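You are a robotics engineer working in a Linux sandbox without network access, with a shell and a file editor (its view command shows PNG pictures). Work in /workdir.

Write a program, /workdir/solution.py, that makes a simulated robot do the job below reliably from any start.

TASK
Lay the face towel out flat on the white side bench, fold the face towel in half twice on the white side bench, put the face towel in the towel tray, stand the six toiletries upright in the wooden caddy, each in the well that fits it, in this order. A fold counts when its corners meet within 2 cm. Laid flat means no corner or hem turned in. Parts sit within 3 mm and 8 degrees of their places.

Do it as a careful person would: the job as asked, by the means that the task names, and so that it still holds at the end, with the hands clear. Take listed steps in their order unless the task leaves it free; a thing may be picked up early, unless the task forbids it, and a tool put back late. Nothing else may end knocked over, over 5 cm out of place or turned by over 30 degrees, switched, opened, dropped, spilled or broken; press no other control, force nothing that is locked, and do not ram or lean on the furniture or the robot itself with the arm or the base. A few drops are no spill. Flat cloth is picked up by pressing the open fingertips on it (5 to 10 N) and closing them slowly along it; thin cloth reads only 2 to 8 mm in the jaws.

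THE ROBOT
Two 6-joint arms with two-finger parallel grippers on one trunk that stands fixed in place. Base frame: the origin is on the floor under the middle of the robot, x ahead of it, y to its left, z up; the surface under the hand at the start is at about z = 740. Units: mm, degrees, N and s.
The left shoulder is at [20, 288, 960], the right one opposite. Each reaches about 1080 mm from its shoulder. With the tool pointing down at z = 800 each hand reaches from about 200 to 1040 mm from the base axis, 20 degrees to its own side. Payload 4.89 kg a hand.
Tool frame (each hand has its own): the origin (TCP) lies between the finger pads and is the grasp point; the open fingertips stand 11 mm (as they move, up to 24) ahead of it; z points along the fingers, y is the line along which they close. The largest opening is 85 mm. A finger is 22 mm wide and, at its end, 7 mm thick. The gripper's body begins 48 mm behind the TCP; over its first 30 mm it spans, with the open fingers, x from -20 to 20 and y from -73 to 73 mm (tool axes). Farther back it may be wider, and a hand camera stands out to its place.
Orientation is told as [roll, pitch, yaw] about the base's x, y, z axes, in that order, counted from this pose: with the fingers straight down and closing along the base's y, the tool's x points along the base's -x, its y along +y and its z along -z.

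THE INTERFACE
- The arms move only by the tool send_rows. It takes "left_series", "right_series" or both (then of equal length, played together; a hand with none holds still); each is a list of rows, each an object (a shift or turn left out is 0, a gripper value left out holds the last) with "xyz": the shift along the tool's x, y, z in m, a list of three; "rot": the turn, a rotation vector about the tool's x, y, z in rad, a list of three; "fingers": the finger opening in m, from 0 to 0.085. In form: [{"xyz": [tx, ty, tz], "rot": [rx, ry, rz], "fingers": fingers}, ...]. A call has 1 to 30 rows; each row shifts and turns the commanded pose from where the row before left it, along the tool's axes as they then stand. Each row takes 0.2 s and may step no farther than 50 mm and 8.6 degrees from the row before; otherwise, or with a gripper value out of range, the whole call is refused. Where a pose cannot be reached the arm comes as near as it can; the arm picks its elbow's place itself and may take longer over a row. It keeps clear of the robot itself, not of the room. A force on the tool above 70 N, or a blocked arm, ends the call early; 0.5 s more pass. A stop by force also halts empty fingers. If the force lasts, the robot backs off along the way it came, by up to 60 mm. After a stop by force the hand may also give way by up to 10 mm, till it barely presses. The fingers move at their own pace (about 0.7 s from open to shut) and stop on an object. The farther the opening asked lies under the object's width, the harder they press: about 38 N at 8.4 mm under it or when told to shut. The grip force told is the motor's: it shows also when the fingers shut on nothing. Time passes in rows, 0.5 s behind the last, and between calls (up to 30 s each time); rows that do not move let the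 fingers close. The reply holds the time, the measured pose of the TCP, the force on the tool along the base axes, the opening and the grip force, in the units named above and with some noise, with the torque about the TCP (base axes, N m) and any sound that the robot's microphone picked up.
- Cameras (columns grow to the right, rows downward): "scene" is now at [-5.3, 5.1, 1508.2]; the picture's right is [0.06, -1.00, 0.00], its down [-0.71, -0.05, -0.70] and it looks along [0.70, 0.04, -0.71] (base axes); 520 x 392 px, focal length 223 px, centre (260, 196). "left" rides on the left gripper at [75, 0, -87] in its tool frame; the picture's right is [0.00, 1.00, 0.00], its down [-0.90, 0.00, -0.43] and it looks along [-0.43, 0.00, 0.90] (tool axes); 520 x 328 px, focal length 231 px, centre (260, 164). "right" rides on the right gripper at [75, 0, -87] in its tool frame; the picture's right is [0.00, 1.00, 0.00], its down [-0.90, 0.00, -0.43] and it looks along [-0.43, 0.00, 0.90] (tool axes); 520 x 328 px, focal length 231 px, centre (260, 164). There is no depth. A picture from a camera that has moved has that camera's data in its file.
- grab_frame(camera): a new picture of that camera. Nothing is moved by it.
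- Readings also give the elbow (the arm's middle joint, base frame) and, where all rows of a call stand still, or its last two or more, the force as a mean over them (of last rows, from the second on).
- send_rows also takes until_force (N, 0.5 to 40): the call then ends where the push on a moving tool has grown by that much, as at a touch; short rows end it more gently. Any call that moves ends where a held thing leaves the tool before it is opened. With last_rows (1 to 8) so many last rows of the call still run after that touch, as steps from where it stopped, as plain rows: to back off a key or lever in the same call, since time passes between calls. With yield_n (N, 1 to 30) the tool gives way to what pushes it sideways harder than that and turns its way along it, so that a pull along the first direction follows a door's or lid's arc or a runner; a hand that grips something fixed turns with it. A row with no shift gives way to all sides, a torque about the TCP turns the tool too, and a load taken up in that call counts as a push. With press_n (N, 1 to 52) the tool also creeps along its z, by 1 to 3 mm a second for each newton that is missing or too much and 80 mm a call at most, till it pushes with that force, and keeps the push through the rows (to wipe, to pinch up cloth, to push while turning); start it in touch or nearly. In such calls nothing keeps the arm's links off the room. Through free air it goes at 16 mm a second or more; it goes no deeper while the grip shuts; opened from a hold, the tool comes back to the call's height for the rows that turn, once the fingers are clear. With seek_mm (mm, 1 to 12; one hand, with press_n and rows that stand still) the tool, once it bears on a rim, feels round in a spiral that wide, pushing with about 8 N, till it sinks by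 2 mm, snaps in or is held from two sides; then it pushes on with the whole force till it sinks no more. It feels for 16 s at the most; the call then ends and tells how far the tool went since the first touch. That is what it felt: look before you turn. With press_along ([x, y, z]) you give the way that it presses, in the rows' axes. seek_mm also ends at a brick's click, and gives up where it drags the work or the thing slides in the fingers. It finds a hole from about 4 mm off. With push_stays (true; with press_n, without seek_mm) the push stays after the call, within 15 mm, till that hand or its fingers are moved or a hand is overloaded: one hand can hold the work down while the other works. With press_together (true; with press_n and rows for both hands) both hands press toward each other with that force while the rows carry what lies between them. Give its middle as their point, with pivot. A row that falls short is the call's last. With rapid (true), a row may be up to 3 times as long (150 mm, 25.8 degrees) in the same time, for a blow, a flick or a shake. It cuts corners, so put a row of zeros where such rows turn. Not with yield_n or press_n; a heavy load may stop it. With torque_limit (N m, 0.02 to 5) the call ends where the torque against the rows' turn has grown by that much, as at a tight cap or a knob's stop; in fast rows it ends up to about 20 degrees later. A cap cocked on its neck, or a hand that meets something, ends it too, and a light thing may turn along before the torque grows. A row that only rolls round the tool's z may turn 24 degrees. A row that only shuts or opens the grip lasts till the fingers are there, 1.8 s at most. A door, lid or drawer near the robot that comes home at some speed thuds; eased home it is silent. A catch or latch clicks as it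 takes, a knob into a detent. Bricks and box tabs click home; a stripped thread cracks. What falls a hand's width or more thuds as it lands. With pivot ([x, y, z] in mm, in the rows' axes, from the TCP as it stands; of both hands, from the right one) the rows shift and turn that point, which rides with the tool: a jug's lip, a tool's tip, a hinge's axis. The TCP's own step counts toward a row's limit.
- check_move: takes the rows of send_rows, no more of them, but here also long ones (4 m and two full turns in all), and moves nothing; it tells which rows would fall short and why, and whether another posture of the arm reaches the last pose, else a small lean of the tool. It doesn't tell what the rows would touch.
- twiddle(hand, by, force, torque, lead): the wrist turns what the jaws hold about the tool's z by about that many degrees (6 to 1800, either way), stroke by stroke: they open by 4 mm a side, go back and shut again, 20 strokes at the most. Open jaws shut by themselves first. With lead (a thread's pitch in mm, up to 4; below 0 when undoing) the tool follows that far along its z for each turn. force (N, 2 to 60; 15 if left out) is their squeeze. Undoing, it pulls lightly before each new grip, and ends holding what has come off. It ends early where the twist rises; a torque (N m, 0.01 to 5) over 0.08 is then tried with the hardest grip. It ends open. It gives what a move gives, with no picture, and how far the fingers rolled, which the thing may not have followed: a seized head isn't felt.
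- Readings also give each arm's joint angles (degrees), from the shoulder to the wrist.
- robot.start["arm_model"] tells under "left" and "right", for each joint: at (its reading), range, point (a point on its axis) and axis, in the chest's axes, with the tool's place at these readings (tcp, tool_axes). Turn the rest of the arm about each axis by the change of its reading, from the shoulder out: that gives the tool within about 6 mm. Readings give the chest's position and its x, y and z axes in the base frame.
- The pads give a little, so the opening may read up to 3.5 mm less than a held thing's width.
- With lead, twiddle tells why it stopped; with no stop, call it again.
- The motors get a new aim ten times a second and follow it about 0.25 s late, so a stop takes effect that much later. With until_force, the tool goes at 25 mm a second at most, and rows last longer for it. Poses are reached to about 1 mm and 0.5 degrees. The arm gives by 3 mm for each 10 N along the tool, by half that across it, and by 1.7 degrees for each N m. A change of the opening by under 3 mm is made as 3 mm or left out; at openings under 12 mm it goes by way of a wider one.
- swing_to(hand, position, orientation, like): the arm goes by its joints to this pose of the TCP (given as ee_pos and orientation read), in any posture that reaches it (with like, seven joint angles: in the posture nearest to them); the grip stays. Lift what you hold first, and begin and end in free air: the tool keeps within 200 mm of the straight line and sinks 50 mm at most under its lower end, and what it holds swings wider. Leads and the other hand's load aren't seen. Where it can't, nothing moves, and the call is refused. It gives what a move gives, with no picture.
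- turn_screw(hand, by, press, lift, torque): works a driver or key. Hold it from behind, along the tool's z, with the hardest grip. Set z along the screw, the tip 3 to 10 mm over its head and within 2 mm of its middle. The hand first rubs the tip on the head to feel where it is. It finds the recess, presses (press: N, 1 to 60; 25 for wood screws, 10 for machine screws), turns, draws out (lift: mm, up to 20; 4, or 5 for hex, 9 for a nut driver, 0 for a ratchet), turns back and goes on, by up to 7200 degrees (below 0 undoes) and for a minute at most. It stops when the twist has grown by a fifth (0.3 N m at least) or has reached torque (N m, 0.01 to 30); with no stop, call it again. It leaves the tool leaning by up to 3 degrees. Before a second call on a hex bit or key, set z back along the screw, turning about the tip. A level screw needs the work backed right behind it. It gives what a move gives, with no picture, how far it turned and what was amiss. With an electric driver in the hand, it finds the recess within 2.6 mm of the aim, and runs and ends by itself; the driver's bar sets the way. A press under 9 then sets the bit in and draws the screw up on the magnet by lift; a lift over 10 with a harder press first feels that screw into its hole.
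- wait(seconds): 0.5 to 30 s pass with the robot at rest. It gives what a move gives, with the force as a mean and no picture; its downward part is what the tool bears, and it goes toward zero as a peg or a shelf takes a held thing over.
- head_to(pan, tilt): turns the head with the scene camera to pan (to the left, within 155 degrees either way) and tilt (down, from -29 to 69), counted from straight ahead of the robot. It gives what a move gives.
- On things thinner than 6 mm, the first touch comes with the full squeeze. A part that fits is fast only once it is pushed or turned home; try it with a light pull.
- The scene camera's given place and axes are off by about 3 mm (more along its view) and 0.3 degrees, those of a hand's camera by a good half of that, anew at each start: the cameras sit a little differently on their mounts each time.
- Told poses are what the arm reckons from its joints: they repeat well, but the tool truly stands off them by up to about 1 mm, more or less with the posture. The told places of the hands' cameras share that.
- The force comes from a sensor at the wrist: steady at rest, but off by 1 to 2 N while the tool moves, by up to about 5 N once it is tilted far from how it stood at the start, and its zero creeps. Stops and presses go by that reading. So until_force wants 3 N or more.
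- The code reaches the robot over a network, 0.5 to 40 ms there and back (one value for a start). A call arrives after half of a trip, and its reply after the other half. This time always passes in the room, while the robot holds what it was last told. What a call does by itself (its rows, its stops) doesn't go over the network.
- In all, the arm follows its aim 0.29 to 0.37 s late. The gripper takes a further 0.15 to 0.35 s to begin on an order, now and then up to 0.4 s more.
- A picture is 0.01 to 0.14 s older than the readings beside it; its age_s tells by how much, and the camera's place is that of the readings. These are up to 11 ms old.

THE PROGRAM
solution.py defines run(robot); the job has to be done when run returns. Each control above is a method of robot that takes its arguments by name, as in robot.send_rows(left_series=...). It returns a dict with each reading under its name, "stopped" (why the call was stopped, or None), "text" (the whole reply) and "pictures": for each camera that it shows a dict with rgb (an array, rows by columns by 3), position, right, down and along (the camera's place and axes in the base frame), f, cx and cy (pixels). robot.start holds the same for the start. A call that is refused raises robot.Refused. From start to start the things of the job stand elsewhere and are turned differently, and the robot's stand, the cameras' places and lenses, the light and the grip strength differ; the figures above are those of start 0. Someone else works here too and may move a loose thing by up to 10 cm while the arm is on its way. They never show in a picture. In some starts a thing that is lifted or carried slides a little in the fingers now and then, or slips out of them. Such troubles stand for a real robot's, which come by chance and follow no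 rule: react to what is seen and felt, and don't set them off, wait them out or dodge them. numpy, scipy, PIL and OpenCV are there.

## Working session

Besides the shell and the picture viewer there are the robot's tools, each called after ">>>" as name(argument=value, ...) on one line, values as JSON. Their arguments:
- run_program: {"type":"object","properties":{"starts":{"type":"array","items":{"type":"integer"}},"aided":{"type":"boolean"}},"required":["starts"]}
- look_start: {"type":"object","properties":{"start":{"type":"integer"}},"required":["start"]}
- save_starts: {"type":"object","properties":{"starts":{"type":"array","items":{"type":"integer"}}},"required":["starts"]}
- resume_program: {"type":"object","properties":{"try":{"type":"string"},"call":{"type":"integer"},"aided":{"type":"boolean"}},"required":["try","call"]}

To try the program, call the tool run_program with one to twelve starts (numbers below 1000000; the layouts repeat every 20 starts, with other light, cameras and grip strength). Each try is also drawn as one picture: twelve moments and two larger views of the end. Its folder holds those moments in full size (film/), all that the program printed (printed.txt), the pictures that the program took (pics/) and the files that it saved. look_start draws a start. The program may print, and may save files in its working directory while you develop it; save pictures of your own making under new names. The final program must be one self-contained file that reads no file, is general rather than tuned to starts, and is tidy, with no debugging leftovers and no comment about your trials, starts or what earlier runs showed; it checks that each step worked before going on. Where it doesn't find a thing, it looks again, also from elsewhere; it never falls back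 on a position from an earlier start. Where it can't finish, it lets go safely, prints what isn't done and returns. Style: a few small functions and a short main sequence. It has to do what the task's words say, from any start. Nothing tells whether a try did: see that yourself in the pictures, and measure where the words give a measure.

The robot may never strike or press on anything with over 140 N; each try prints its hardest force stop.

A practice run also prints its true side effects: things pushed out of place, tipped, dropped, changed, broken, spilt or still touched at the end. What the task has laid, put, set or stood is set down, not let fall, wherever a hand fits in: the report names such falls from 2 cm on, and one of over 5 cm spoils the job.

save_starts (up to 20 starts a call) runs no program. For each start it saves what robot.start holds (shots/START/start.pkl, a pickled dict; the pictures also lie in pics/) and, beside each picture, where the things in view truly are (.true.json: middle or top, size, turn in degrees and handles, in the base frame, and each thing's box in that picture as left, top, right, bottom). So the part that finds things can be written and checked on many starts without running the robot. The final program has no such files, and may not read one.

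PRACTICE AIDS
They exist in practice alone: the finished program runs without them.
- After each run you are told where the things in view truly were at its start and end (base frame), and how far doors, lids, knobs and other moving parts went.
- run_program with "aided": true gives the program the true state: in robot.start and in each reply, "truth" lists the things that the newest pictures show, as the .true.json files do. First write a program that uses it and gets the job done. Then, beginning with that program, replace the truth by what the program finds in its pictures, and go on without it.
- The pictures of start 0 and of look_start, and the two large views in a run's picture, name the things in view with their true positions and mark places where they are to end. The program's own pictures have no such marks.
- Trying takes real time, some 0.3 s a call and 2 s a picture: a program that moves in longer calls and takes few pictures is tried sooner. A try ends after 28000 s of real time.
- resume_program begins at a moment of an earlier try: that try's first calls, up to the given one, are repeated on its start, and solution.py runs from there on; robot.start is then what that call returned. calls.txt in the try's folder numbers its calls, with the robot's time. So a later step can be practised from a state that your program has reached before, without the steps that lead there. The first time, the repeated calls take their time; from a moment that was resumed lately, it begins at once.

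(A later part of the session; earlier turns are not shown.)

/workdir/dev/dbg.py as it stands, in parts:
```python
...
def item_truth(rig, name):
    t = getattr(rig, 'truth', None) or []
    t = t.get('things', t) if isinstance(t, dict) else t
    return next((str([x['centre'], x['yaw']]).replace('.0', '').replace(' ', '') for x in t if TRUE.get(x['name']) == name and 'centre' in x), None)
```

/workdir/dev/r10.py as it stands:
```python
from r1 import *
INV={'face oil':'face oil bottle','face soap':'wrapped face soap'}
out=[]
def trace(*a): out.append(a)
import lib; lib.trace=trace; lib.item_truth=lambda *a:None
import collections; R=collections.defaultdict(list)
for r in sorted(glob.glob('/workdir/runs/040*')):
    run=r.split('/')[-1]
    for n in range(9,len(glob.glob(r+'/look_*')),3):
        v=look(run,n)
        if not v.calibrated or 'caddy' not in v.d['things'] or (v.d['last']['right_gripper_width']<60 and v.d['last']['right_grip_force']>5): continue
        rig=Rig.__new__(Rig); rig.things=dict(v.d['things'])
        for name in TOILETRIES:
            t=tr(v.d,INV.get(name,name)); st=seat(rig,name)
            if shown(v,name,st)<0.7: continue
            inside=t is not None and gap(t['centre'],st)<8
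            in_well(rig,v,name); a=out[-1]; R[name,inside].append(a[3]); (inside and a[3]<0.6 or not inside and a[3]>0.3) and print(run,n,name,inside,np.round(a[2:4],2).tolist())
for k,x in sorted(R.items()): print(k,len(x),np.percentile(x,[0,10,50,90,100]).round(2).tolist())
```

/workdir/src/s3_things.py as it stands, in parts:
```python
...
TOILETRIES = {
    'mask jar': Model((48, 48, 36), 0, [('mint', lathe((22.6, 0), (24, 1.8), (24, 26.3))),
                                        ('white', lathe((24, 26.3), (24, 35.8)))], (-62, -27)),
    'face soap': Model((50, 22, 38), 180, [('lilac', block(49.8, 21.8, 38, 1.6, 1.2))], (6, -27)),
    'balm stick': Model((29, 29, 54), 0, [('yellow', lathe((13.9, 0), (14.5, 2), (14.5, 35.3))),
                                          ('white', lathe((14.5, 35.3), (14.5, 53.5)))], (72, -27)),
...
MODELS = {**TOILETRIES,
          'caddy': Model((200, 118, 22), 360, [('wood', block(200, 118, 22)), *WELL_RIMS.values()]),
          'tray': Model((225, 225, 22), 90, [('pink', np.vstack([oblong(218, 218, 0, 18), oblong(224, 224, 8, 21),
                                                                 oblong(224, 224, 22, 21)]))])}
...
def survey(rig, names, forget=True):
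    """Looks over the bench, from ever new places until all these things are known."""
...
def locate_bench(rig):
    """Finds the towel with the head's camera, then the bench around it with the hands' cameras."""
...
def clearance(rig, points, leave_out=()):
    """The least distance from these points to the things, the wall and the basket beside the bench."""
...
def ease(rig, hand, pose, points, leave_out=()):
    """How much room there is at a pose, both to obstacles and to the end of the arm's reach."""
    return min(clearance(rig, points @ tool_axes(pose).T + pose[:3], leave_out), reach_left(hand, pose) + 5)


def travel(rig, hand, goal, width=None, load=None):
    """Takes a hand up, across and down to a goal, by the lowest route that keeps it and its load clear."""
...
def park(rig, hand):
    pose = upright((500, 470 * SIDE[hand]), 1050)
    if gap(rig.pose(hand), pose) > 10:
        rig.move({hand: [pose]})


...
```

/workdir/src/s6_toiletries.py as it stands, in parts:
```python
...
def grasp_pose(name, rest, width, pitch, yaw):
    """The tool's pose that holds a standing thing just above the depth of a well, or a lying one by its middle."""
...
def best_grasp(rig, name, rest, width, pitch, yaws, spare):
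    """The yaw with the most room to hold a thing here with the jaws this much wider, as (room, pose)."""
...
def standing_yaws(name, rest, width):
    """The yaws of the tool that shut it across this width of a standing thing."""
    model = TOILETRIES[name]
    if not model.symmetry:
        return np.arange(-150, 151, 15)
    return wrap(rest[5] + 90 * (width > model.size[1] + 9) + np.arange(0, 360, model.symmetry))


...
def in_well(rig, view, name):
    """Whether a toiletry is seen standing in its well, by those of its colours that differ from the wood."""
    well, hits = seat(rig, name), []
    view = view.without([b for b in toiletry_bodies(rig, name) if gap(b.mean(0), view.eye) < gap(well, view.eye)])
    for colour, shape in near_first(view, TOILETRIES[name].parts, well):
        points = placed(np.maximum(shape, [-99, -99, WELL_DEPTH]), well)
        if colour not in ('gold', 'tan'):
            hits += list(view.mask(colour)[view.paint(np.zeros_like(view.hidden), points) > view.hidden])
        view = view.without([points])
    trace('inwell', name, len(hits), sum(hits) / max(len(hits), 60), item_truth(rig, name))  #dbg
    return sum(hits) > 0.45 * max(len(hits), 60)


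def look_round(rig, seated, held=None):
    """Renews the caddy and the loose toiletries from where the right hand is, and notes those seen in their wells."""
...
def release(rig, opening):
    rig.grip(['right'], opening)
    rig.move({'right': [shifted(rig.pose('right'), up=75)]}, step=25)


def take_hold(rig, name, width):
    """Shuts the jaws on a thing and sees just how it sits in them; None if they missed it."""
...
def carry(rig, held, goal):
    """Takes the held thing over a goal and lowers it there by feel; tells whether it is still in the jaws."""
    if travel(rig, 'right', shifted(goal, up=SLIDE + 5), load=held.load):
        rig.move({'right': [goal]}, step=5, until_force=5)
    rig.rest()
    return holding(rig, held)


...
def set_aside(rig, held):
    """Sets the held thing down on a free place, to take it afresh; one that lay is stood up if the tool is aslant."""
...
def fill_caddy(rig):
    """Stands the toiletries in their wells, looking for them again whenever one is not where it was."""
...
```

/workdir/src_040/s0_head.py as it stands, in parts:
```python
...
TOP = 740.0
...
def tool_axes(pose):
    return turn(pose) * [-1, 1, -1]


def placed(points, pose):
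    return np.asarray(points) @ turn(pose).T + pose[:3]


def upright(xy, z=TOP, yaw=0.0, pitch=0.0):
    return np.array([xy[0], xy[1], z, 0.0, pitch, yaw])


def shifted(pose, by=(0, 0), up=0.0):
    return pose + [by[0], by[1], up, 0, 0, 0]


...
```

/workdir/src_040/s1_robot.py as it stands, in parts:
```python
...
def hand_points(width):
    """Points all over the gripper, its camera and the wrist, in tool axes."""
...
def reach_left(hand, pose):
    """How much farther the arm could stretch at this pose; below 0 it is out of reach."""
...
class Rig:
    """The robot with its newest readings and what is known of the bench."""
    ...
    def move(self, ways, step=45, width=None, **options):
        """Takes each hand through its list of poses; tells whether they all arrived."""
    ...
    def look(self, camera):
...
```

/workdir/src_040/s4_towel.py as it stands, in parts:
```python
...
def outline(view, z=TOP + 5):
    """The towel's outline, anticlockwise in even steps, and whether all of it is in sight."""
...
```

View /workdir/v/m.png

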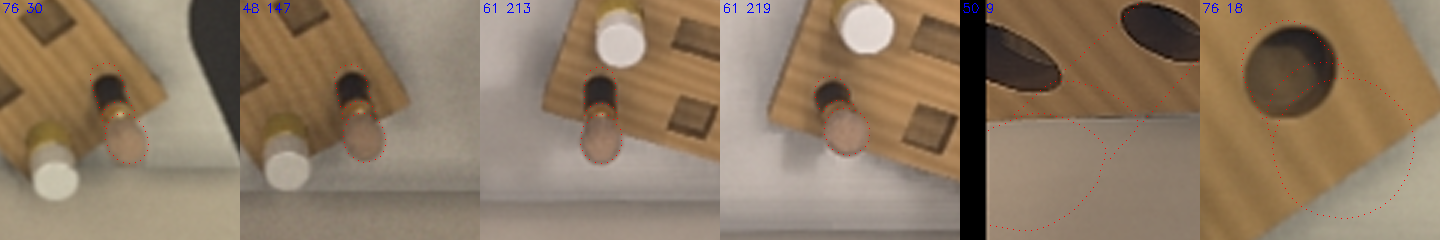

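```bash
cd /workdir; sed -i "s/if colour not in ('gold', 'tan'):/if colour != 'gold':/; s/return sum(hits) > 0.45 \* max/return sum(hits) > 0.4 * max/" src/s6_toiletries.py; cd dev; sed -i 's/a\[3\]<0.6 or/a[3]<0.5 or/' r10.py; python3 r10.py | tail -30
cat > m_toil.py <<'EOF'
def CYCLE(*a): return False
def pick():
    import os
    for k in range(999):
        try: os.mkdir('/tmp/variant_%d' % k); return k
        except FileExistsError: pass
LOOP = [None]
def free_spot(rig):
    spots = [placed([x, y, 0], rig.bench) for x in range(-150, 131, 25) for y in range(-400, 101, 25)]
    return max(spots, key=lambda spot: min(clearance(rig, spot[None]), reach_left('right', upright(spot, 800)) + 30, 130, 20 - cv2.pointPolygonTest(LOOP[0], tuple(spot[:2]), True)))
def lay_down(rig, name, rng):
    rest = rig.things[name]; width = TOILETRIES[name].size[0]
    room, pick = best_grasp(rig, name, rest, width, -32, standing_yaws(name, rest, width), 14)
    if room < 3: return False
    travel(rig, 'right', shifted(pick, up=75), width + 14); look_round(rig, [])
    if name not in rig.things: return False
    pick = grasp_pose(name, rig.things[name], width, -32, pick[5] + rig.things[name][5] - rest[5])
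    rig.move({'right': [shifted(pick, up=75), pick]}, step=5, until_force=6)
    held = take_hold(rig, name, width)
    if held:
        for _ in range(300):
            spot = placed([rng.uniform(-170, 150), rng.uniform(-430, 0), 0], rig.bench)
            goal = upright(spot, 0, rng.uniform(-150, 150), 58); goal[2] = TOP - (held.load @ tool_axes(goal)[2]).min() + 3
            if ease(rig, 'right', goal, np.vstack([hand_points(70), held.load])) > 12 and reach_left('right', shifted(goal, up=100)) > 5 and cv2.pointPolygonTest(LOOP[0], tuple(spot[:2]), True) < -70: break
        else: trace('nowhere'); set_aside(rig, held); release(rig, width + 8); return False
        if carry(rig, held, shifted(goal, up=20)): rig.move({'right': [goal]}, step=3, until_force=4)
    release(rig, width + 8); look_round(rig, []); trace('LAID', name, rig.things.get(name), item_truth(rig, name))
    return True
def run(robot):
    rig = Rig(robot); K = pick(); rng = np.random.default_rng(K)
    locate_bench(rig)
    survey(rig, list(MODELS))
    LOOP[0] = outline(rig.look('left'))[0].astype(np.float32)
    park(rig, 'left'); n = 0
    for name in np.roll(list(TOILETRIES), -2 * K):
        if n < 2: n += lay_down(rig, str(name), rng)
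    trace('BEGIN')
    try:
        fill_caddy(rig)
    except Stuck as e:
        print(e)
EOF
rm -rf /tmp/variant_*; ./build.sh m_toil.py
```

```text
040_start42 66 toner bottle False [2069.0, 0.33]
('balm stick', np.False_) 45 [0.0, 0.0, 0.11, 0.25, 0.28]
('balm stick', np.True_) 39 [0.69, 0.76, 0.83, 0.86, 0.89]
('face oil', np.False_) 60 [0.0, 0.0, 0.0, 0.0, 0.15]
('face oil', np.True_) 19 [0.55, 0.56, 0.63, 0.77, 0.79]
('face soap', np.False_) 62 [0.0, 0.0, 0.0, 0.0, 0.0]
('face soap', np.True_) 24 [0.75, 0.77, 0.83, 0.87, 0.96]
('mask brush', np.False_) 56 [0.01, 0.03, 0.07, 0.11, 0.15]
('mask brush', np.True_) 10 [0.7, 0.7, 0.71, 0.77, 0.81]
('mask jar', np.True_) 78 [0.79, 0.83, 0.89, 0.94, 0.97]
('toner bottle', np.False_) 57 [0.0, 0.0, 0.0, 0.19, 0.33]
('toner bottle', np.True_) 3 [0.58, 0.58, 0.59, 0.76, 0.81]
1525 solution.py
```

>>> run_program(starts=[48,76,42,50,61,97], aided=true)

```text
start 48: the program ran to its end; ended at 427 s after 261 calls; force stops 0; side effects: none; picture: runs/041_start48/film.png
truly, at the start (base frame, mm): face towel middle [775.0, 135.0, 766.0], its own corners [[825.0, 199.0, 778.0], [783.0, 115.0, 743.0], [836.0, 153.0, 764.0], [658.0, 213.0, 744.0]], 23% lying open; white side bench top [798.0, 90.0, 740.0], turned 90.0 degrees; towel tray top [718.0, 363.0, 744.0], turned -86.0 degrees; wooden caddy middle [902.0, -191.0, 751.0], turned 33.0 degrees; toner bottle middle [655.0, -235.0, 782.0], turned 24.0 degrees; face oil bottle middle [752.0, -140.0, 777.0], turned 67.0 degrees; mask brush middle [595.0, -255.0, 779.0], turned -64.0 degrees; mask jar middle [658.0, -133.0, 758.0], turned -148.0 degrees; wrapped face soap middle [729.0, -235.0, 759.0], turned -87.0 degrees; balm stick middle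 [588.0, -201.0, 767.0], turned 93.0 degrees; pink pyjama shorts middle [671.0, -516.0, 781.0], its own corners (two of the hem, then the upper outer ends) [[627.0, -501.0, 745.0], [635.0, -612.0, 746.0], [748.0, -616.0, 745.0], [770.0, -487.0, 747.0]], the middle of its top edge [699.0, -582.0, 745.0], 17% lying open; washing basket middle [675.0, -536.0, 780.0], turned -90.0 degrees; towel tray middle [718.0, 363.0, 751.0], turned -86.0 degrees
truly, at the end (base frame, mm): face towel middle [775.0, 135.0, 766.0], its own corners [[825.0, 199.0, 778.0], [783.0, 115.0, 743.0], [836.0, 151.0, 763.0], [658.0, 213.0, 744.0]], 23% lying open; white side bench top [798.0, 90.0, 740.0], turned 90.0 degrees; towel tray top [718.0, 363.0, 744.0], turned -86.0 degrees; wooden caddy middle [902.0, -191.0, 751.0], turned 33.0 degrees; toner bottle middle [655.0, -235.0, 782.0], turned 24.0 degrees; face oil bottle middle [752.0, -140.0, 777.0], turned 67.0 degrees; mask brush middle [595.0, -255.0, 779.0], turned -64.0 degrees; mask jar middle [642.0, -14.0, 758.0], turned 123.0 degrees; wrapped face soap middle [729.0, -235.0, 759.0], turned -87.0 degrees; balm stick middle [641.0, -18.0, 803.0], turned 41.0 degrees; towel tray middle [718.0, 363.0, 751.0], turned -86.0 degrees
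truly, parts that move: light switch rocker turns from -7 (shut) to 7 (open) degrees: 7 at the start, 7 to 7 on the way, 7 at the end; brown carton left top flap turns from 90 (shut) to 0 (open) degrees: 0 at the start, 0 to 0 on the way, 0 at the end
not in the caddy: face soap, balm stick, face oil, mask brush, toner bottle

start 76: the program ran to its end; ended at 2425 s after 1652 calls; force stops 0; side effects: none; picture: runs/041_start76/film.png
truly, at the start (base frame, mm): face towel middle [667.0, -45.0, 763.0], its own corners [[750.0, -23.0, 752.0], [672.0, -71.0, 743.0], [733.0, -68.0, 759.0], [577.0, 77.0, 743.0]], 23% lying open; white side bench top [747.0, -60.0, 740.0], turned 90.0 degrees; towel tray top [713.0, 237.0, 744.0], turned -73.0 degrees; wooden caddy middle [878.0, -317.0, 751.0], turned 40.0 degrees; toner bottle middle [643.0, -311.0, 782.0], turned 112.0 degrees; face oil bottle middle [728.0, -431.0, 777.0], turned -136.0 degrees; mask brush middle [558.0, -457.0, 779.0], turned 3.0 degrees; mask jar middle [558.0, -293.0, 758.0], turned 164.0 degrees; wrapped face soap middle [579.0, -398.0, 759.0], turned 168.0 degrees; balm stick middle [714.0, -318.0, 767.0], turned 106.0 degrees; towel tray middle [713.0, 237.0, 751.0], turned -73.0 degrees; pink pyjama shorts middle [621.0, -666.0, 781.0], its own corners (two of the hem, then the upper outer ends) [[577.0, -651.0, 745.0], [585.0, -762.0, 746.0], [698.0, -766.0, 745.0], [720.0, -637.0, 747.0]], the middle of its top edge [649.0, -732.0, 745.0], 17% lying open; washing basket middle [625.0, -686.0, 780.0], turned -90.0 degrees
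truly, at the end (base frame, mm): face towel middle [667.0, -45.0, 763.0], its own corners [[750.0, -23.0, 752.0], [672.0, -71.0, 743.0], [734.0, -68.0, 758.0], [577.0, 77.0, 743.0]], 23% lying open; white side bench top [747.0, -60.0, 740.0], turned 90.0 degrees; towel tray top [713.0, 237.0, 744.0], turned -73.0 degrees; wooden caddy middle [872.0, -317.0, 751.0], turned 41.0 degrees; toner bottle middle [802.0, -338.0, 791.0], turned 112.0 degrees; face oil bottle middle [850.0, -295.0, 786.0], turned 131.0 degrees; mask brush middle [902.0, -251.0, 788.0], turned 3.0 degrees; mask jar middle [844.0, -378.0, 767.0], turned 165.0 degrees; wrapped face soap middle [894.0, -335.0, 768.0], turned -139.0 degrees; balm stick middle [944.0, -290.0, 776.0], turned 124.0 degrees; washing basket middle [625.0, -686.0, 780.0], turned -90.0 degrees; towel tray middle [713.0, 237.0, 751.0], turned -73.0 degrees
truly, parts that move: brown carton left top flap turns from 90 (shut) to 0 (open) degrees: 0 at the start, 0 to 0 on the way, 0 at the end; brown carton left wall turns from 90 (shut) to 0 (open) degrees: 2 at the start, 2 to 2 on the way, 2 at the end; brown carton left bottom flap turns from 90 (shut) to 0 (open) degrees: 0 at the start, 0 to 0 on the way, 0 at the end

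start 42: the program ran to its end; ended at 304 s after 194 calls; force stops 0; side effects: none; picture: runs/041_start42/film.png
truly, at the start (base frame, mm): face towel middle [673.0, 178.0, 763.0], its own corners [[779.0, 213.0, 745.0], [672.0, 140.0, 742.0], [728.0, 100.0, 743.0], [589.0, 313.0, 743.0]], 25% lying open; white side bench top [748.0, 140.0, 740.0], turned 90.0 degrees; towel tray top [778.0, 455.0, 744.0], turned -93.0 degrees; wooden caddy middle [822.0, -114.0, 751.0], turned -1.0 degrees; toner bottle middle [638.0, -86.0, 782.0], turned 65.0 degrees; face oil bottle middle [556.0, -306.0, 777.0], turned 68.0 degrees; mask brush middle [609.0, -277.0, 779.0], turned -56.0 degrees; mask jar middle [659.0, -193.0, 758.0], turned -21.0 degrees; wrapped face soap middle [884.0, -232.0, 759.0], turned -162.0 degrees; balm stick middle [538.0, -173.0, 767.0], turned 66.0 degrees; towel tray middle [778.0, 455.0, 751.0], turned -93.0 degrees; pink pyjama shorts middle [621.0, -466.0, 781.0], its own corners (two of the hem, then the upper outer ends) [[577.0, -451.0, 745.0], [585.0, -562.0, 746.0], [698.0, -566.0, 745.0], [720.0, -437.0, 747.0]], the middle of its top edge [649.0, -532.0, 745.0], 17% lying open; washing basket middle [625.0, -486.0, 780.0], turned -90.0 degrees
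truly, at the end (base frame, mm): face towel middle [673.0, 178.0, 763.0], its own corners [[779.0, 213.0, 745.0], [672.0, 140.0, 742.0], [728.0, 100.0, 743.0], [589.0, 313.0, 743.0]], 25% lying open; white side bench top [748.0, 140.0, 740.0], turned 90.0 degrees; towel tray top [778.0, 455.0, 744.0], turned -93.0 degrees; wooden caddy middle [822.0, -114.0, 751.0], turned -1.0 degrees; toner bottle middle [753.0, -82.0, 791.0], turned 97.0 degrees; face oil bottle middle [820.0, -83.0, 786.0], turned 179.0 degrees; mask brush middle [888.0, -84.0, 788.0], turned -86.0 degrees; mask jar middle [760.0, -140.0, 767.0], turned -22.0 degrees; wrapped face soap middle [826.0, -141.0, 768.0], turned 179.0 degrees; balm stick middle [893.0, -142.0, 776.0], turned 66.0 degrees; towel tray middle [778.0, 455.0, 751.0], turned -93.0 degrees; pink pyjama shorts middle [621.0, -466.0, 781.0], its own corners (two of the hem, then the upper outer ends) [[577.0, -451.0, 745.0], [585.0, -562.0, 746.0], [698.0, -566.0, 745.0], [720.0, -437.0, 747.0]], the middle of its top edge [649.0, -532.0, 745.0], 17% lying open; washing basket middle [625.0, -486.0, 780.0], turned -90.0 degrees
truly, parts that move: light switch rocker turns from -7 (shut) to 7 (open) degrees: 7 at the start, 7 to 7 on the way, 7 at the end; brown carton left bottom flap turns from 90 (shut) to 0 (open) degrees: 0 at the start, 0 to 0 on the way, 0 at the end; brown carton left wall turns from 90 (shut) to 0 (open) degrees: 2 at the start, 2 to 2 on the way, 2 at the end; brown carton left top flap turns from 90 (shut) to 0 (open) degrees: 0 at the start, 0 to 0 on the way, 0 at the end

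start 50: the program ran to its end; ended at 439 s after 295 calls; force stops 0; side effects: none; picture: runs/041_start50/film.png
truly, at the start (base frame, mm): face towel middle [755.0, -46.0, 762.0], its own corners [[835.0, 39.0, 744.0], [767.0, -82.0, 743.0], [831.0, -65.0, 751.0], [647.0, 58.0, 743.0]], 24% lying open; white side bench top [848.0, -60.0, 740.0], turned 90.0 degrees; towel tray top [842.0, 270.0, 744.0], turned -88.0 degrees; wooden caddy middle [968.0, -467.0, 751.0], turned 4.0 degrees; toner bottle middle [734.0, -399.0, 782.0], turned -139.0 degrees; face oil bottle middle [786.0, -501.0, 777.0], turned -141.0 degrees; mask brush middle [792.0, -250.0, 779.0], turned 4.0 degrees; mask jar middle [998.0, -251.0, 758.0], turned -150.0 degrees; wrapped face soap middle [650.0, -478.0, 759.0], turned 25.0 degrees; balm stick middle [721.0, -255.0, 767.0], turned 110.0 degrees; pink pyjama shorts middle [721.0, -666.0, 781.0], its own corners (two of the hem, then the upper outer ends) [[677.0, -651.0, 745.0], [685.0, -762.0, 746.0], [798.0, -766.0, 745.0], [821.0, -637.0, 747.0]], the middle of its top edge [750.0, -732.0, 745.0], 17% lying open
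truly, at the end (base frame, mm): face towel middle [755.0, -46.0, 762.0], its own corners [[835.0, 39.0, 744.0], [767.0, -82.0, 743.0], [831.0, -65.0, 751.0], [647.0, 58.0, 743.0]], 24% lying open; white side bench top [848.0, -60.0, 740.0], turned 90.0 degrees; towel tray top [842.0, 270.0, 744.0], turned -88.0 degrees; wooden caddy middle [968.0, -467.0, 751.0], turned 4.0 degrees; toner bottle middle [898.0, -440.0, 791.0], turned 175.0 degrees; face oil bottle middle [964.0, -436.0, 786.0], turned 94.0 degrees; mask brush middle [1031.0, -432.0, 788.0], turned -11.0 degrees; mask jar middle [908.0, -498.0, 767.0], turned -150.0 degrees; wrapped face soap middle [975.0, -493.0, 768.0], turned 4.0 degrees; balm stick middle [1065.0, -490.0, 776.0], turned 91.0 degrees; pink pyjama shorts middle [721.0, -666.0, 781.0], its own corners (two of the hem, then the upper outer ends) [[677.0, -651.0, 745.0], [685.0, -762.0, 746.0], [798.0, -766.0, 745.0], [821.0, -637.0, 747.0]], the middle of its top edge [750.0, -732.0, 745.0], 17% lying open; washing basket middle [725.0, -686.0, 780.0], turned -90.0 degrees
truly, parts that move: light switch rocker turns from -7 (shut) to 7 (open) degrees: 7 at the start, 7 to 7 on the way, 7 at the end; brown carton left top flap turns from 90 (shut) to 0 (open) degrees: 0 at the start, 0 to 0 on the way, 0 at the end; brown carton left wall turns from 90 (shut) to 0 (open) degrees: 2 at the start, 2 to 2 on the way, 2 at the end; brown carton left bottom flap turns from 90 (shut) to 0 (open) degrees: 0 at the start, 0 to 0 on the way, 0 at the end
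not in the caddy: balm stick

start 61: the program ran to its end; ended at 341 s after 213 calls; force stops 0; side effects: none; picture: runs/041_start61/film.png
truly, at the start (base frame, mm): face towel middle [647.0, -55.0, 763.0], its own corners [[729.0, 26.0, 744.0], [657.0, -91.0, 743.0], [708.0, -101.0, 743.0], [542.0, 57.0, 744.0]], 24% lying open; towel tray top [763.0, 239.0, 744.0], turned -86.0 degrees; wooden caddy middle [826.0, -278.0, 751.0], turned -109.0 degrees; toner bottle middle [567.0, -400.0, 782.0], turned -86.0 degrees; face oil bottle middle [489.0, -520.0, 777.0], turned 83.0 degrees; mask brush middle [531.0, -474.0, 779.0], turned 2.0 degrees; mask jar middle [691.0, -459.0, 758.0], turned -110.0 degrees; wrapped face soap middle [611.0, -318.0, 759.0], turned -40.0 degrees; balm stick middle [578.0, -456.0, 767.0], turned 165.0 degrees; pink pyjama shorts middle [571.0, -666.0, 781.0], its own corners (two of the hem, then the upper outer ends) [[527.0, -651.0, 745.0], [535.0, -762.0, 746.0], [648.0, -766.0, 745.0], [671.0, -637.0, 747.0]], the middle of its top edge [600.0, -732.0, 745.0], 17% lying open; washing basket middle [575.0, -686.0, 780.0], turned -90.0 degrees; towel tray middle [763.0, 239.0, 751.0], turned -86.0 degrees
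truly, at the end (base frame, mm): face towel middle [647.0, -55.0, 763.0], its own corners [[729.0, 26.0, 744.0], [657.0, -91.0, 743.0], [708.0, -101.0, 743.0], [542.0, 57.0, 744.0]], 24% lying open; towel tray top [763.0, 239.0, 744.0], turned -86.0 degrees; wooden caddy middle [826.0, -278.0, 751.0], turned -109.0 degrees; toner bottle middle [877.0, -223.0, 791.0], turned -11.0 degrees; face oil bottle middle [856.0, -286.0, 786.0], turned 161.0 degrees; mask brush middle [834.0, -349.0, 788.0], turned 32.0 degrees; mask jar middle [821.0, -211.0, 767.0], turned -168.0 degrees; wrapped face soap middle [799.0, -274.0, 768.0], turned 71.0 degrees; balm stick middle [778.0, -337.0, 776.0], turned -164.0 degrees
truly, parts that move: door lever turns from 0 (shut) to 40 (open) degrees: -0 at the start, -0 to -0 on the way, -0 at the end; brown carton left wall turns from 90 (shut) to 0 (open) degrees: 2 at the start, 2 to 2 on the way, 2 at the end; brown carton left bottom flap turns from 90 (shut) to 0 (open) degrees: 0 at the start, 0 to 0 on the way, 0 at the end; brown carton front bottom flap turns from 90 (shut) to 0 (open) degrees: 0 at the start, 0 to 0 on the way, 0 at the end; brown carton left top flap turns from 90 (shut) to 0 (open) degrees: 0 at the start, 0 to 0 on the way, 0 at the end; brown carton front top flap turns from 90 (shut) to 0 (open) degrees: 0 at the start, 0 to 0 on the way, 0 at the end

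start 97: the program ran to its end; ended at 340 s after 223 calls; force stops 0; side effects: none; picture: runs/041_start97/film.png
truly, at the start (base frame, mm): face towel middle [743.0, 132.0, 764.0], its own corners [[825.0, 162.0, 745.0], [747.0, 110.0, 743.0], [808.0, 108.0, 769.0], [649.0, 248.0, 744.0]], 22% lying open; white side bench top [797.0, 90.0, 740.0], turned 90.0 degrees; towel tray top [814.0, 394.0, 744.0], turned -64.0 degrees; wooden caddy middle [903.0, -137.0, 751.0], turned -150.0 degrees; toner bottle middle [677.0, -150.0, 782.0], turned -148.0 degrees; face oil bottle middle [659.0, -361.0, 777.0], turned 102.0 degrees; mask brush middle [598.0, -128.0, 779.0], turned 133.0 degrees; mask jar middle [724.0, -230.0, 758.0], turned -33.0 degrees; wrapped face soap middle [610.0, -227.0, 759.0], turned -50.0 degrees; balm stick middle [856.0, -289.0, 767.0], turned 136.0 degrees; pink pyjama shorts middle [671.0, -516.0, 781.0], its own corners (two of the hem, then the upper outer ends) [[627.0, -501.0, 745.0], [635.0, -612.0, 746.0], [748.0, -616.0, 745.0], [770.0, -487.0, 747.0]], the middle of its top edge [699.0, -582.0, 745.0], 17% lying open; washing basket middle [675.0, -536.0, 780.0], turned -90.0 degrees
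truly, at the end (base frame, mm): face towel middle [743.0, 132.0, 764.0], its own corners [[825.0, 162.0, 745.0], [747.0, 110.0, 743.0], [808.0, 108.0, 769.0], [649.0, 248.0, 744.0]], 22% lying open; white side bench top [797.0, 90.0, 740.0], turned 90.0 degrees; towel tray top [814.0, 394.0, 744.0], turned -64.0 degrees; wooden caddy middle [903.0, -137.0, 751.0], turned -150.0 degrees; toner bottle middle [978.0, -130.0, 791.0], turned -176.0 degrees; face oil bottle middle [920.0, -164.0, 786.0], turned -150.0 degrees; mask brush middle [862.0, -197.0, 788.0], turned 107.0 degrees; mask jar middle [944.0, -83.0, 767.0], turned -124.0 degrees; wrapped face soap middle [885.0, -117.0, 768.0], turned -150.0 degrees; balm stick middle [828.0, -149.0, 776.0], turned 137.0 degrees; pink pyjama shorts middle [671.0, -516.0, 781.0], its own corners (two of the hem, then the upper outer ends) [[627.0, -501.0, 745.0], [635.0, -612.0, 746.0], [748.0, -616.0, 745.0], [770.0, -487.0, 747.0]], the middle of its top edge [699.0, -582.0, 745.0], 17% lying open; towel tray middle [814.0, 394.0, 751.0], turned -64.0 degrees
truly, parts that move: light switch rocker turns from -7 (shut) to 7 (open) degrees: 7 at the start, 7 to 7 on the way, 7 at the end; brown carton left wall turns from 90 (shut) to 0 (open) degrees: 2 at the start, 2 to 2 on the way, 2 at the end; brown carton front bottom flap turns from 90 (shut) to 0 (open) degrees: 0 at the start, 0 to 0 on the way, 0 at the end; brown carton left bottom flap turns from 90 (shut) to 0 (open) degrees: 0 at the start, 0 to 0 on the way, 0 at the end
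```

```bash
cd /workdir; cat > dev/lg.sh <<'EOF'
#!/bin/bash
# lg.sh run [from] [to] : compact log between robot times
awk -F'[/ ]' -v a=${2:-0} -v b=${3:-99999} '$1>=a && $1<=b' /workdir/runs/$1/log.txt | grep -v 'None\]$' | sed -E 's/stopped in row ([0-9]+) \(([a-z]+) hand\): (.{22}).* ([lr]\[[-0-9.,]*\] [lr]\[)/STOP\1 \3 \4/; s/,0\.00/,0/g; s/\/[0-9]+ / /' | cut -c1-140
EOF
chmod +x dev/lg.sh; dev/lg.sh 041_start48 0 150 | grep -v -E "look|travel" | head -90
```

```text
2 move None l[757,314,1080,0,10.0,0] r[757,-146,1080,0,10.0,0] l[-0.75,0.56,-0.50] r[-0.15,0.06,0.10]
2 bench [791,95.7,740,0,0,-0.03]
4 move None l[721,256,1080,0,10.0,0] r[721,-204,1080,0,10.0,0] l[0.47,-0.47,0] r[0.83,1.1,-0.40]
4 find mask jar [0.36,[657,-131,740,0,0,0]]
4 find face soap [0.85,[725,-235,740,0,0,93.0]]
4 find balm stick [0.46,[585,-201,740,0,0,0]]
4 find face oil [0.41,[749,-141,740,0,0,65.6]]
4 find mask brush [0.43,[592,-254,740,0,0,0]]
4 find toner bottle [0.70,[651,-236,740,0,0,0]]
4 find caddy [0.72,[898,-192,740,0,0,33.1]]
4 find tray [0.85,[716,363,740,0,0,4.3]]
9 move None l[500,470,1050,0,0,0] l[-0.40,-0.90,-1.0]
12 move None r[651,-131,858,0,-32.0,0] r[0.26,-0.97,-0.49]
13 find mask jar [0.49,[655,-132,740,0,0,0]]
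13 find face soap [0.62,[724,-233,740,0,0,94.7]]
13 find face oil [0.44,[747,-140,740,0,0,66.0]]
13 find toner bottle [0.35,[640,-219,758,0,90.0,310]]
13 find caddy [0.55,[894,-190,740,0,0,33.1]]
17 move None r[648,-132,783,0,-32.0,0] r[0.66,-0.27,1.0]
19 gripped mask jar 47.2
20 held mask jar [21.2,0.12,38.6] 0.58 0.45 [-3.3,-0.28]
28 move None r[626,15.5,825,0,58.0,124] r[-0.28,-0.63,0.06]
30 move None r[626,15.5,790,0,58.0,124] r[-0.28,0.37,0.46]
33 move STOP7 the force on the tool  r[626,15.5,770,0,58.0,124] r[0.52,0.17,3.4]
36 move None r[627,15.7,848,-0.20,58.0,124] r[-0.20,-0.10,0.40]
37 find mask jar [0.54,[652,-22.4,764,0,90.0,124]]
37 find face soap [0.63,[730,-236,740,0,0,93.3]]
37 find balm stick [0.65,[589,-202,740,0,0,0]]
37 find face oil [0.42,[753,-141,740,0,0,69.4]]
37 find toner bottle [0.60,[656,-236,740,0,0,0]]
37 find caddy [0.51,[904,-193,740,0,0,32.9]]
37 inwell mask brush 761 0.00 [[595,-255,779],-64]
37 LAID mask jar [652,-22.4,764,0,90.0,124] [[641,-6,764],34]
43 move None r[581,-202,860,0,-32.0,0] r[0.15,-0.15,1.1]
45 find mask jar [0.38,[649,-23.7,764,0,90.0,126]]
45 find balm stick [0.58,[585,-200,740,0,0,0]]
45 find mask brush [0.23,[591,-253,740,0,0,0]]
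45 find caddy [0.45,[893,-192,740,0,0,33.0]]
49 move None r[577,-200,785,0,-32.0,0] r[0.58,-0.02,0.23]
51 gripped balm stick 29.2
52 held balm stick [18.0,0.80,42.2] 0.57 0.19 [-0.24,0.88]
61 move None r[920,16.5,820,0,58.0,-149] r[0.28,-0.77,-0.13]
63 move STOP7 the arm was blocked (f r[920,16.5,785,0,58.0,-149] r[6.2,-0.97,19.7]
66 move STOP8 the arm was blocked (f r[920,16.5,765,0,58.0,-149] r[8.6,0.33,44.3]
69 move None r[930,16.9,883,1.1,59.9,-148] r[-1.0,-0.40,-4.4]
70 find balm stick [0.80,[996,65.7,754,0,90.0,212]]
70 LAID balm stick [996,65.7,754,0,90.0,212] [[972,50,755],-59]
70 BEGIN
76 move None l[721,256,1080,0,10.0,0] r[721,-204,1080,0,10.0,0] l[-0.03,-0.17,1.1] r[0.13,0.43,0.10]
76 find caddy [0.72,[898,-192,740,0,0,33.1]]
76 find mask jar [0.56,[649,-21.7,764,0,90.0,125]]
76 find face soap [0.87,[725,-235,740,0,0,93.2]]
76 find face oil [0.39,[750,-140,740,0,0,65.6]]
76 find mask brush [0.43,[592,-254,740,0,0,0]]
76 find toner bottle [0.79,[651,-235,740,0,0,0]]
79 move None l[500,470,1050,0,0,0] l[1.2,0.50,-1.3]
82 move None r[898,-192,900,0,0,-75.0] r[0.82,0.71,2.0]
83 find caddy [0.84,[901,-188,740,0,0,33.0]]
85 move None r[898,-192,900,0,0,0] r[-0.08,-0.49,0.20]
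87 find caddy [0.84,[899,-190,740,0,0,33.0]]
89 move None r[898,-192,900,0,0,75.0] r[0.42,0.01,0.20]
90 find caddy [0.83,[900,-193,740,0,0,33.0]]
90 calibrate right [-2.0,-0.07,-1.6,901,-190] [-0.04,-0.05,0.20,-0.00,0.10,-0.12,0.04,-0.05,-0.08]
90 order [4,[mask jar,balm stick,mask brush,toner bottle,face soap,face oil]] 16
90 plan mask jar 8.4 48 [633,1.4,774,0,-35.0,-55.4]
97 move None r[633,1.4,849,0,-35.0,-55.4] r[-0.34,-0.02,-0.47]
98 find mask jar [0.71,[651,-20.6,764,0,90.0,124]]
98 find face soap [0.54,[727,-232,740,0,0,93.0]]
98 find balm stick [0.31,[993,62.4,754,0,90.0,210]]
98 find face oil [0.26,[750,-138,740,0,0,69.2]]
102 move None r[636,2.7,774,0,-35.0,-56.3] r[-0.21,0.30,-0.67]
104 gripped mask jar 47.2
105 held mask jar [-17.9,0.19,24.4] 0.85 0.62 [0.26,-0.14]
113 move None r[641,-4.2,834,0,54.9,90.0] r[0.62,0.79,-0.58]
115 move None r[641,-4.2,799,0,54.9,90.0] r[-0.98,-0.41,0.02]
119 move STOP12 the force on the tool  r[641,-4.2,766,0,54.9,90.0] r[0.72,-0.21,3.1]
119 aside [0.72,-0.21,0.12,-0.50,0.20,-0.20] 47.2
122 move None r[642,-4.4,844,-0.50,55.1,89.8] r[0.00,0,0.10]
123 find face soap [0.65,[729,-234,740,0,0,93.3]]
123 find face oil [0.50,[752,-139,740,0,0,68.8]]
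123 find mask brush [0.29,[595,-253,740,0,0,0]]
123 find toner bottle [0.63,[654,-234,740,0,0,0]]
123 find caddy [0.56,[902,-190,740,0,0,33.0]]
123 inwell mask jar 1517 0.40 [[642,-14,758],123]
123 order [4,[balm stick,mask brush,toner bottle,face soap,face oil]] 15
123 plan balm stick 8.7 29 [963,45.5,769,0,-35.0,30.1]
129 move None r[963,45.5,844,0,-35.0,30.1] r[0.06,0.53,0.23]
130 find balm stick [0.79,[995,64.2,754,0,90.0,211]]
134 move None r[966,46.7,769,0,-35.0,31.2] r[-0.55,-0.24,-0.57]
136 gripped balm stick 29.2
```

```bash
cd /workdir; dev/lg.sh 041_start76 | grep -E "plan|hover|lowered|aside|LAID|BEGIN|caddy \[[-0-9.]*,[-0-9.]*,[-0-9.]*,|left the|blocked" | cut -c1-100 | awk '{printf "%s; ", $0} /plan/{print ""}' | cut -c1-420 | head -24
```

```text
40 LAID balm stick [769,-248,754,0,90.0,132] [[752,-228,755],42]; 66 LAID face oil None [[731,-464,754],60]; 66 BEGIN; 85 plan balm stick 8.5 29 [748,-223,769,0,-35.0,-48.5]; 
112 aside [0.55,-0.18,-0.57,-0.50,0,-0.30] 28.8; 124 plan face oil 8.4 28 [736,-456,766,0,55.0,59.9]; 
154 aside [-0.84,0.23,-1.0,0.30,-0.10,0.10] 28.0; 157 plan mask jar 9.0 48 [557,-292,780,0,0,0]; 
180 hover mask jar 0.00 [0.00,0,0.05] 0.89 0.89; 180 caddy [-0.41,-0.20,0,0,0,0.03] 0.99; 185 lowered [0,0] [-0.07,0.43,-0.17] [0.40,-0.30,1.3]; 189 plan balm stick 7.8 29 [817,-119,784,0,-8.0,0]; 
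208 hover balm stick 0.00 [3.6,-0.19,-4.1] 0.81 0.59; 208 caddy [0.09,0.04,0,0,0,-0.04] 0.99; 212 lowered [0,0] [-0.32,-0.29,8.8] [1.0,-0.30,1.1]; 215 lowered [1,0] [-0.41,-0.20,9.0] [0.90,-0.80,1.2]; 218 lowered [-1,0] [0.07,0.11,8.9] [0.80,-0.40,2.1]; 220 lowered [0,1] [-0.02,-0.49,9.1] [0.70,0.10,1.2]; 223 lowered [0,-1] [0.67,0.31,8.8] [0.50,-0.30,1.4]; 228 hover balm stick 0.00 [3.5,-0.16,-3.9] 0.83 0.67; 228 ca
321 hover balm stick 0.00 [3.5,-0.02,-4.0] 0.91 0.65; 321 caddy [0.20,0.42,0,0,0,-0.01] 0.99; 324 lowered [0,0] [0.14,-0.21,8.7] [0.80,-0.50,1.4]; 327 lowered [1,0] [-0.05,-0.21,8.7] [0.50,0.10,1.6]; 330 lowered [-1,0] [-0.07,-0.41,8.6] [0.70,0.20,1.6]; 333 lowered [0,1] [0.14,-0.21,8.7] [1.0,-0.50,1.2]; 336 lowered [0,-1] [0.24,0.19,8.7] [0.60,-0.40,2.0]; 341 hover balm stick 0.00 [3.8,-0.08,-4.5] 0.92 0.68; 341 cad
432 hover balm stick 0.00 [3.8,0.08,-4.3] 0.89 0.61; 432 caddy [-0.14,0.49,0,0,0,-0.02] 0.99; 436 lowered [0,0] [-0.29,-0.17,8.9] [0.40,0.10,1.3]; 438 lowered [1,0] [-0.18,0.23,9.0] [0.70,0.20,0.70]; 441 lowered [-1,0] [0.20,0.23,8.9] [1.0,0,1.7]; 444 lowered [0,1] [-0.09,-0.17,8.9] [1.0,-0.80,1.7]; 447 lowered [0,-1] [0.41,-0.37,9.0] [0.60,0,1.3]; 452 hover balm stick 0.00 [4.2,0.09,-4.8] 0.89 0.56; 452 caddy [0.10,
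546 hover balm stick 0.00 [3.6,-0.12,-4.2] 1.0 0.75; 546 caddy [-0.10,0.48,0,0,0,0] 0.99; 549 lowered [0,0] [0.02,-0.03,8.9] [0.90,-0.20,1.8]; 552 lowered [1,0] [0.33,-0.02,8.8] [1.1,-0.30,1.2]; 555 lowered [-1,0] [-0.30,0.07,8.7] [0.70,0.20,1.5]; 558 lowered [0,1] [-0.19,-0.23,8.9] [0.30,-0.60,2.4]; 561 lowered [0,-1] [0.22,-0.13,8.8] [0.10,0.20,1.5]; 566 hover balm stick 0.00 [3.9,-0.07,-4.7] 1.00 0.74; 566 caddy [
660 hover balm stick 0.00 [3.8,-0.17,-4.2] 0.90 0.70; 660 caddy [-0.22,0.22,0,0,0,-0.01] 0.98; 662 lowered [0,0] [-0.71,-0.46,8.5] [0.40,-0.10,2.2]; 666 lowered [1,0] [-0.60,-0.46,8.4] [0.80,-0.70,1.9]; 670 lowered [-1,0] [-0.02,0.54,8.5] [0.10,-0.30,2.6]; 674 lowered [0,1] [-0.41,0.24,8.4] [0.60,-1.0,2.6]; 677 lowered [0,-1] [0.09,-0.16,8.5] [0.80,-0.50,2.0]; 682 hover balm stick 0.00 [3.7,-0.18,-4.1] 0.90 0.68; 682
777 hover balm stick 0.00 [3.3,-0.07,-3.7] 0.95 0.76; 777 caddy [-0.05,0.07,0,0,0,-0.05] 0.98; 780 lowered [0,0] [0.33,-0.81,9.6] [1.1,-0.80,0.80]; 784 lowered [1,0] [0.64,0.09,8.5] [0.20,-0.50,0.70]; 787 lowered [-1,0] [0.61,0.08,9.2] [-0.30,-0.70,2.1]; 791 lowered [0,1] [1.2,-0.31,8.3] [1.1,-0.70,1.1]; 795 lowered [0,-1] [0.13,-0.21,9.4] [0.50,-0.10,1.7]; 800 hover balm stick 0.00 [3.1,-0.13,-3.4] 0.91 0.68; 800 ca
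893 hover balm stick 0.00 [3.6,-0.10,-4.2] 0.95 0.66; 893 caddy [-0.25,0.36,0,0,0,-0.02] 0.99; 896 lowered [0,0] [-0.71,0.62,8.5] [0.70,-1.1,1.9]; 900 lowered [1,0] [0.00,-0.17,8.2] [0.00,-0.30,1.7]; 903 lowered [-1,0] [0.38,0.62,8.5] [0.40,-0.50,1.8]; 907 lowered [0,1] [0.19,-0.58,8.4] [0.10,-1.0,1.5]; 910 lowered [0,-1] [0.29,0.22,8.6] [0.20,-0.50,1.4]; 915 hover balm stick 0.00 [3.7,-0.18,-4.3] 0.97 0.76; 915 cadd
1006 hover balm stick 0.00 [3.8,0.03,-4.5] 0.84 0.62; 1006 caddy [0.26,0.23,0,0,0,-0.06] 0.98; 1009 lowered [0,0] [-0.28,-0.38,8.4] [0.80,-0.50,2.4]; 1012 lowered [1,0] [-0.77,-0.48,8.4] [0.50,-0.60,2.3]; 1016 lowered [-1,0] [-0.39,-0.28,8.4] [0.10,-1.0,2.4]; 1019 lowered [0,1] [0.02,-0.08,8.5] [0.30,-0.70,1.7]; 1022 lowered [0,-1] [-0.08,-0.18,8.4] [0.40,-0.70,1.1]; 1027 hover balm stick 0.00 [3.9,0.02,-4.6] 0.85 0.
1123 hover balm stick 0.00 [3.4,-0.08,-3.8] 0.88 0.62; 1123 caddy [0.01,0.10,0,0,0,-0.06] 0.98; 1126 lowered [0,0] [0.02,0.14,8.9] [0.50,-0.90,2.4]; 1130 lowered [1,0] [-0.57,-0.06,8.8] [0.30,-0.60,2.5]; 1134 lowered [-1,0] [-0.09,0.24,9.1] [0.00,-0.50,2.6]; 1137 lowered [0,1] [0.42,-0.36,8.7] [0.60,-0.30,2.5]; 1141 lowered [0,-1] [0.52,-0.36,8.9] [0.70,-0.90,2.9]; 1146 hover balm stick 0.00 [3.8,-0.01,-4.4] 0.86 0.5
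1240 hover balm stick 0.00 [3.8,0.13,-4.3] 0.93 0.69; 1240 caddy [-0.12,0.36,0,0,0,-0.04] 0.99; 1244 lowered [0,0] [0.31,0.14,8.5] [0.80,-0.50,2.9]; 1247 lowered [1,0] [0.22,0.24,8.4] [0.40,-0.50,2.2]; 1250 lowered [-1,0] [0.50,0.14,8.6] [0.50,-0.90,2.7]; 1253 lowered [0,1] [0.21,-0.16,8.5] [0.40,-0.70,2.7]; 1257 lowered [0,-1] [-0.09,0.34,8.4] [0.20,-1.5,2.5]; 1262 hover balm stick 0.00 [4.0,0.10,-4.6] 0.92 0.73; 12
1358 hover balm stick 0.00 [3.2,-0.02,-3.5] 0.89 0.66; 1358 caddy [-0.01,0.26,0,0,0,-0.03] 0.99; 1362 lowered [0,0] [-0.50,0.42,9.5] [0.10,-0.10,3.0]; 1366 lowered [1,0] [0.01,0.32,9.4] [0.10,-0.70,3.0]; 1371 lowered [-1,0] [-0.21,-0.68,9.7] [-0.20,-0.20,2.9]; 1373 lowered [0,1] [-0.10,-0.28,9.5] [0.50,0.10,2.7]; 1378 lowered [0,-1] [0.60,0.52,9.5] [0.50,0.50,3.1]; 1383 hover balm stick 0.00 [4.2,0.01,-5.0] 0.90 0.59
1478 hover balm stick 0.00 [3.8,-0.16,-4.2] 0.86 0.62; 1478 caddy [0.24,0.17,0,0,0,-0.03] 0.99; 1481 lowered [0,0] [-0.30,-0.23,8.9] [0.20,-0.10,3.2]; 1484 lowered [1,0] [-0.19,-0.13,8.9] [-0.20,0.70,2.6]; 1487 lowered [-1,0] [-0.01,0.67,9.0] [0.80,-0.10,2.6]; 1490 lowered [0,1] [0.00,0.27,8.9] [-0.10,-0.10,2.4]; 1493 lowered [0,-1] [-0.01,-0.23,8.8] [0.80,-0.10,2.3]; 1498 hover balm stick 0.00 [4.3,-0.10,-5.2] 0.87 
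1590 hover balm stick 0.00 [3.7,-0.12,-4.2] 0.95 0.71; 1590 caddy [0.02,0.39,0,0,0,-0.05] 0.99; 1594 lowered [0,0] [0.04,0.56,8.5] [0.00,0.40,2.3]; 1598 lowered [1,0] [-0.45,0.46,8.6] [0.70,0.20,2.6]; 1601 lowered [-1,0] [0.43,-0.54,8.6] [-0.60,0.30,2.5]; 1604 lowered [0,1] [-0.26,-0.14,8.5] [-0.20,-0.10,2.4]; 1607 lowered [0,-1] [0.74,0.16,8.6] [0.20,0.30,2.4]; 1612 hover balm stick 0.00 [3.1,-0.15,-3.6] 0.93 0.78; 
1708 hover balm stick 0.00 [3.7,0.10,-4.2] 0.93 0.66; 1708 caddy [-0.01,0.36,0,0,0,-0.02] 0.99; 1711 lowered [0,0] [-0.21,0,8.8] [0.30,0.30,2.5]; 1715 lowered [1,0] [-0.29,0.10,8.8] [-0.20,0.10,3.0]; 1719 lowered [-1,0] [0.48,0,8.8] [-0.20,-0.10,2.8]; 1723 lowered [0,1] [0.69,-0.20,8.6] [-0.10,-0.30,2.7]; 1726 lowered [0,-1] [-0.40,0.10,8.5] [0.00,-0.40,2.8]; 1731 hover balm stick 0.00 [3.7,-0.02,-4.4] 0.94 0.63; 173
1822 hover balm stick 0.00 [3.4,-0.04,-3.8] 0.88 0.68; 1822 caddy [-0.07,0.35,0,0,0,0.02] 0.99; 1825 lowered [0,0] [-0.62,0.24,9.1] [0.10,-0.50,2.8]; 1828 lowered [1,0] [-0.11,-0.15,8.3] [-0.70,-0.30,1.3]; 1831 lowered [-1,0] [0.26,-0.16,9.2] [0.20,-0.70,3.0]; 1834 lowered [0,1] [0.57,-0.26,8.5] [0.80,-1.0,2.3]; 1838 lowered [0,-1] [-0.42,0.24,9.3] [-0.10,-0.60,2.6]; 1843 hover balm stick 0.00 [3.9,-0.04,-4.5] 0.88 0
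1937 hover balm stick 0.00 [3.6,0.19,-4.1] 0.99 0.71; 1937 caddy [-0.04,0.16,0,0,0,-0.06] 0.99; 1941 lowered [0,0] [-0.10,0.07,8.8] [-0.30,-0.50,3.2]; 1944 lowered [1,0] [-0.29,0.07,8.9] [-0.10,-0.70,1.8]; 1947 lowered [-1,0] [0.29,0.18,9.1] [0.20,-0.40,2.6]; 1951 lowered [0,1] [0.11,0.37,8.9] [-0.70,-0.50,2.5]; 1953 lowered [0,-1] [0.10,-0.13,8.8] [0.10,-0.30,2.3]; 1958 hover balm stick 0.00 [3.6,0.20,-4.2] 0.99 0.8
2050 hover balm stick 0.00 [4.0,0.01,-4.6] 0.89 0.68; 2050 caddy [-0.28,0.59,0,0,0,-0.07] 0.98; 2053 lowered [0,0] [0.34,0.50,8.3] [-0.10,-0.60,2.2]; 2056 lowered [1,0] [-0.15,-0.11,8.3] [-0.10,-0.90,2.1]; 2060 lowered [-1,0] [0.83,-0.10,8.2] [0.00,-0.40,2.4]; 2063 lowered [0,1] [-0.16,0.20,8.4] [0.10,-0.90,2.6]; 2067 lowered [0,-1] [-0.07,0.60,8.3] [0.40,-1.4,2.7]; 2072 hover balm stick 0.00 [4.1,-0.08,-4.9] 0.94 0.
2169 hover balm stick 0.00 [3.3,-0.11,-3.6] 0.91 0.75; 2169 caddy [0.45,0.47,0,0,0,0.01] 0.98; 2172 lowered [0,0] [-0.07,-0.37,9.3] [-0.20,-0.10,2.7]; 2176 lowered [1,0] [-0.26,-0.17,9.5] [-0.30,-0.40,3.1]; 2179 lowered [-1,0] [0.52,-0.18,9.6] [-0.30,-0.60,2.8]; 2182 lowered [0,1] [0.03,-0.37,9.3] [-0.10,-0.90,2.7]; 2185 lowered [0,-1] [-0.06,0.33,9.4] [-0.50,-0.40,2.7]; 2190 hover balm stick 0.00 [4.1,-0.09,-4.9] 0.
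2285 hover balm stick 0.00 [3.2,-0.19,-3.6] 0.90 0.68; 2285 caddy [0.10,0.42,0,0,0,-0.04] 0.98; 2288 lowered [0,0] [0.39,0.05,9.5] [-0.60,-0.60,3.0]; 2292 lowered [1,0] [0.60,-0.14,8.1] [0.10,-0.90,2.0]; 2295 lowered [-1,0] [-0.12,-0.15,9.7] [-0.20,-0.80,2.9]; 2297 lowered [0,1] [-0.11,0.05,9.4] [-0.60,-0.80,3.0]; 2301 lowered [0,-1] [-0.21,0.35,9.6] [-0.40,-0.50,2.7]; 2306 hover balm stick 0.00 [3.3,-0.08,-3.7] 0.91
2339 hover mask brush 0.00 [0.00,0,0.29] 0.90 0.90; 2339 caddy [0.17,0.09,0,0,0,0.07] 0.99; 2343 lowered [0,0] [-0.21,-0.58,0.41] [-2.0,-1.1,5.4]; 2346 plan face soap 8.6 22 [578,-399,783,0,0,-12.4]; 
```

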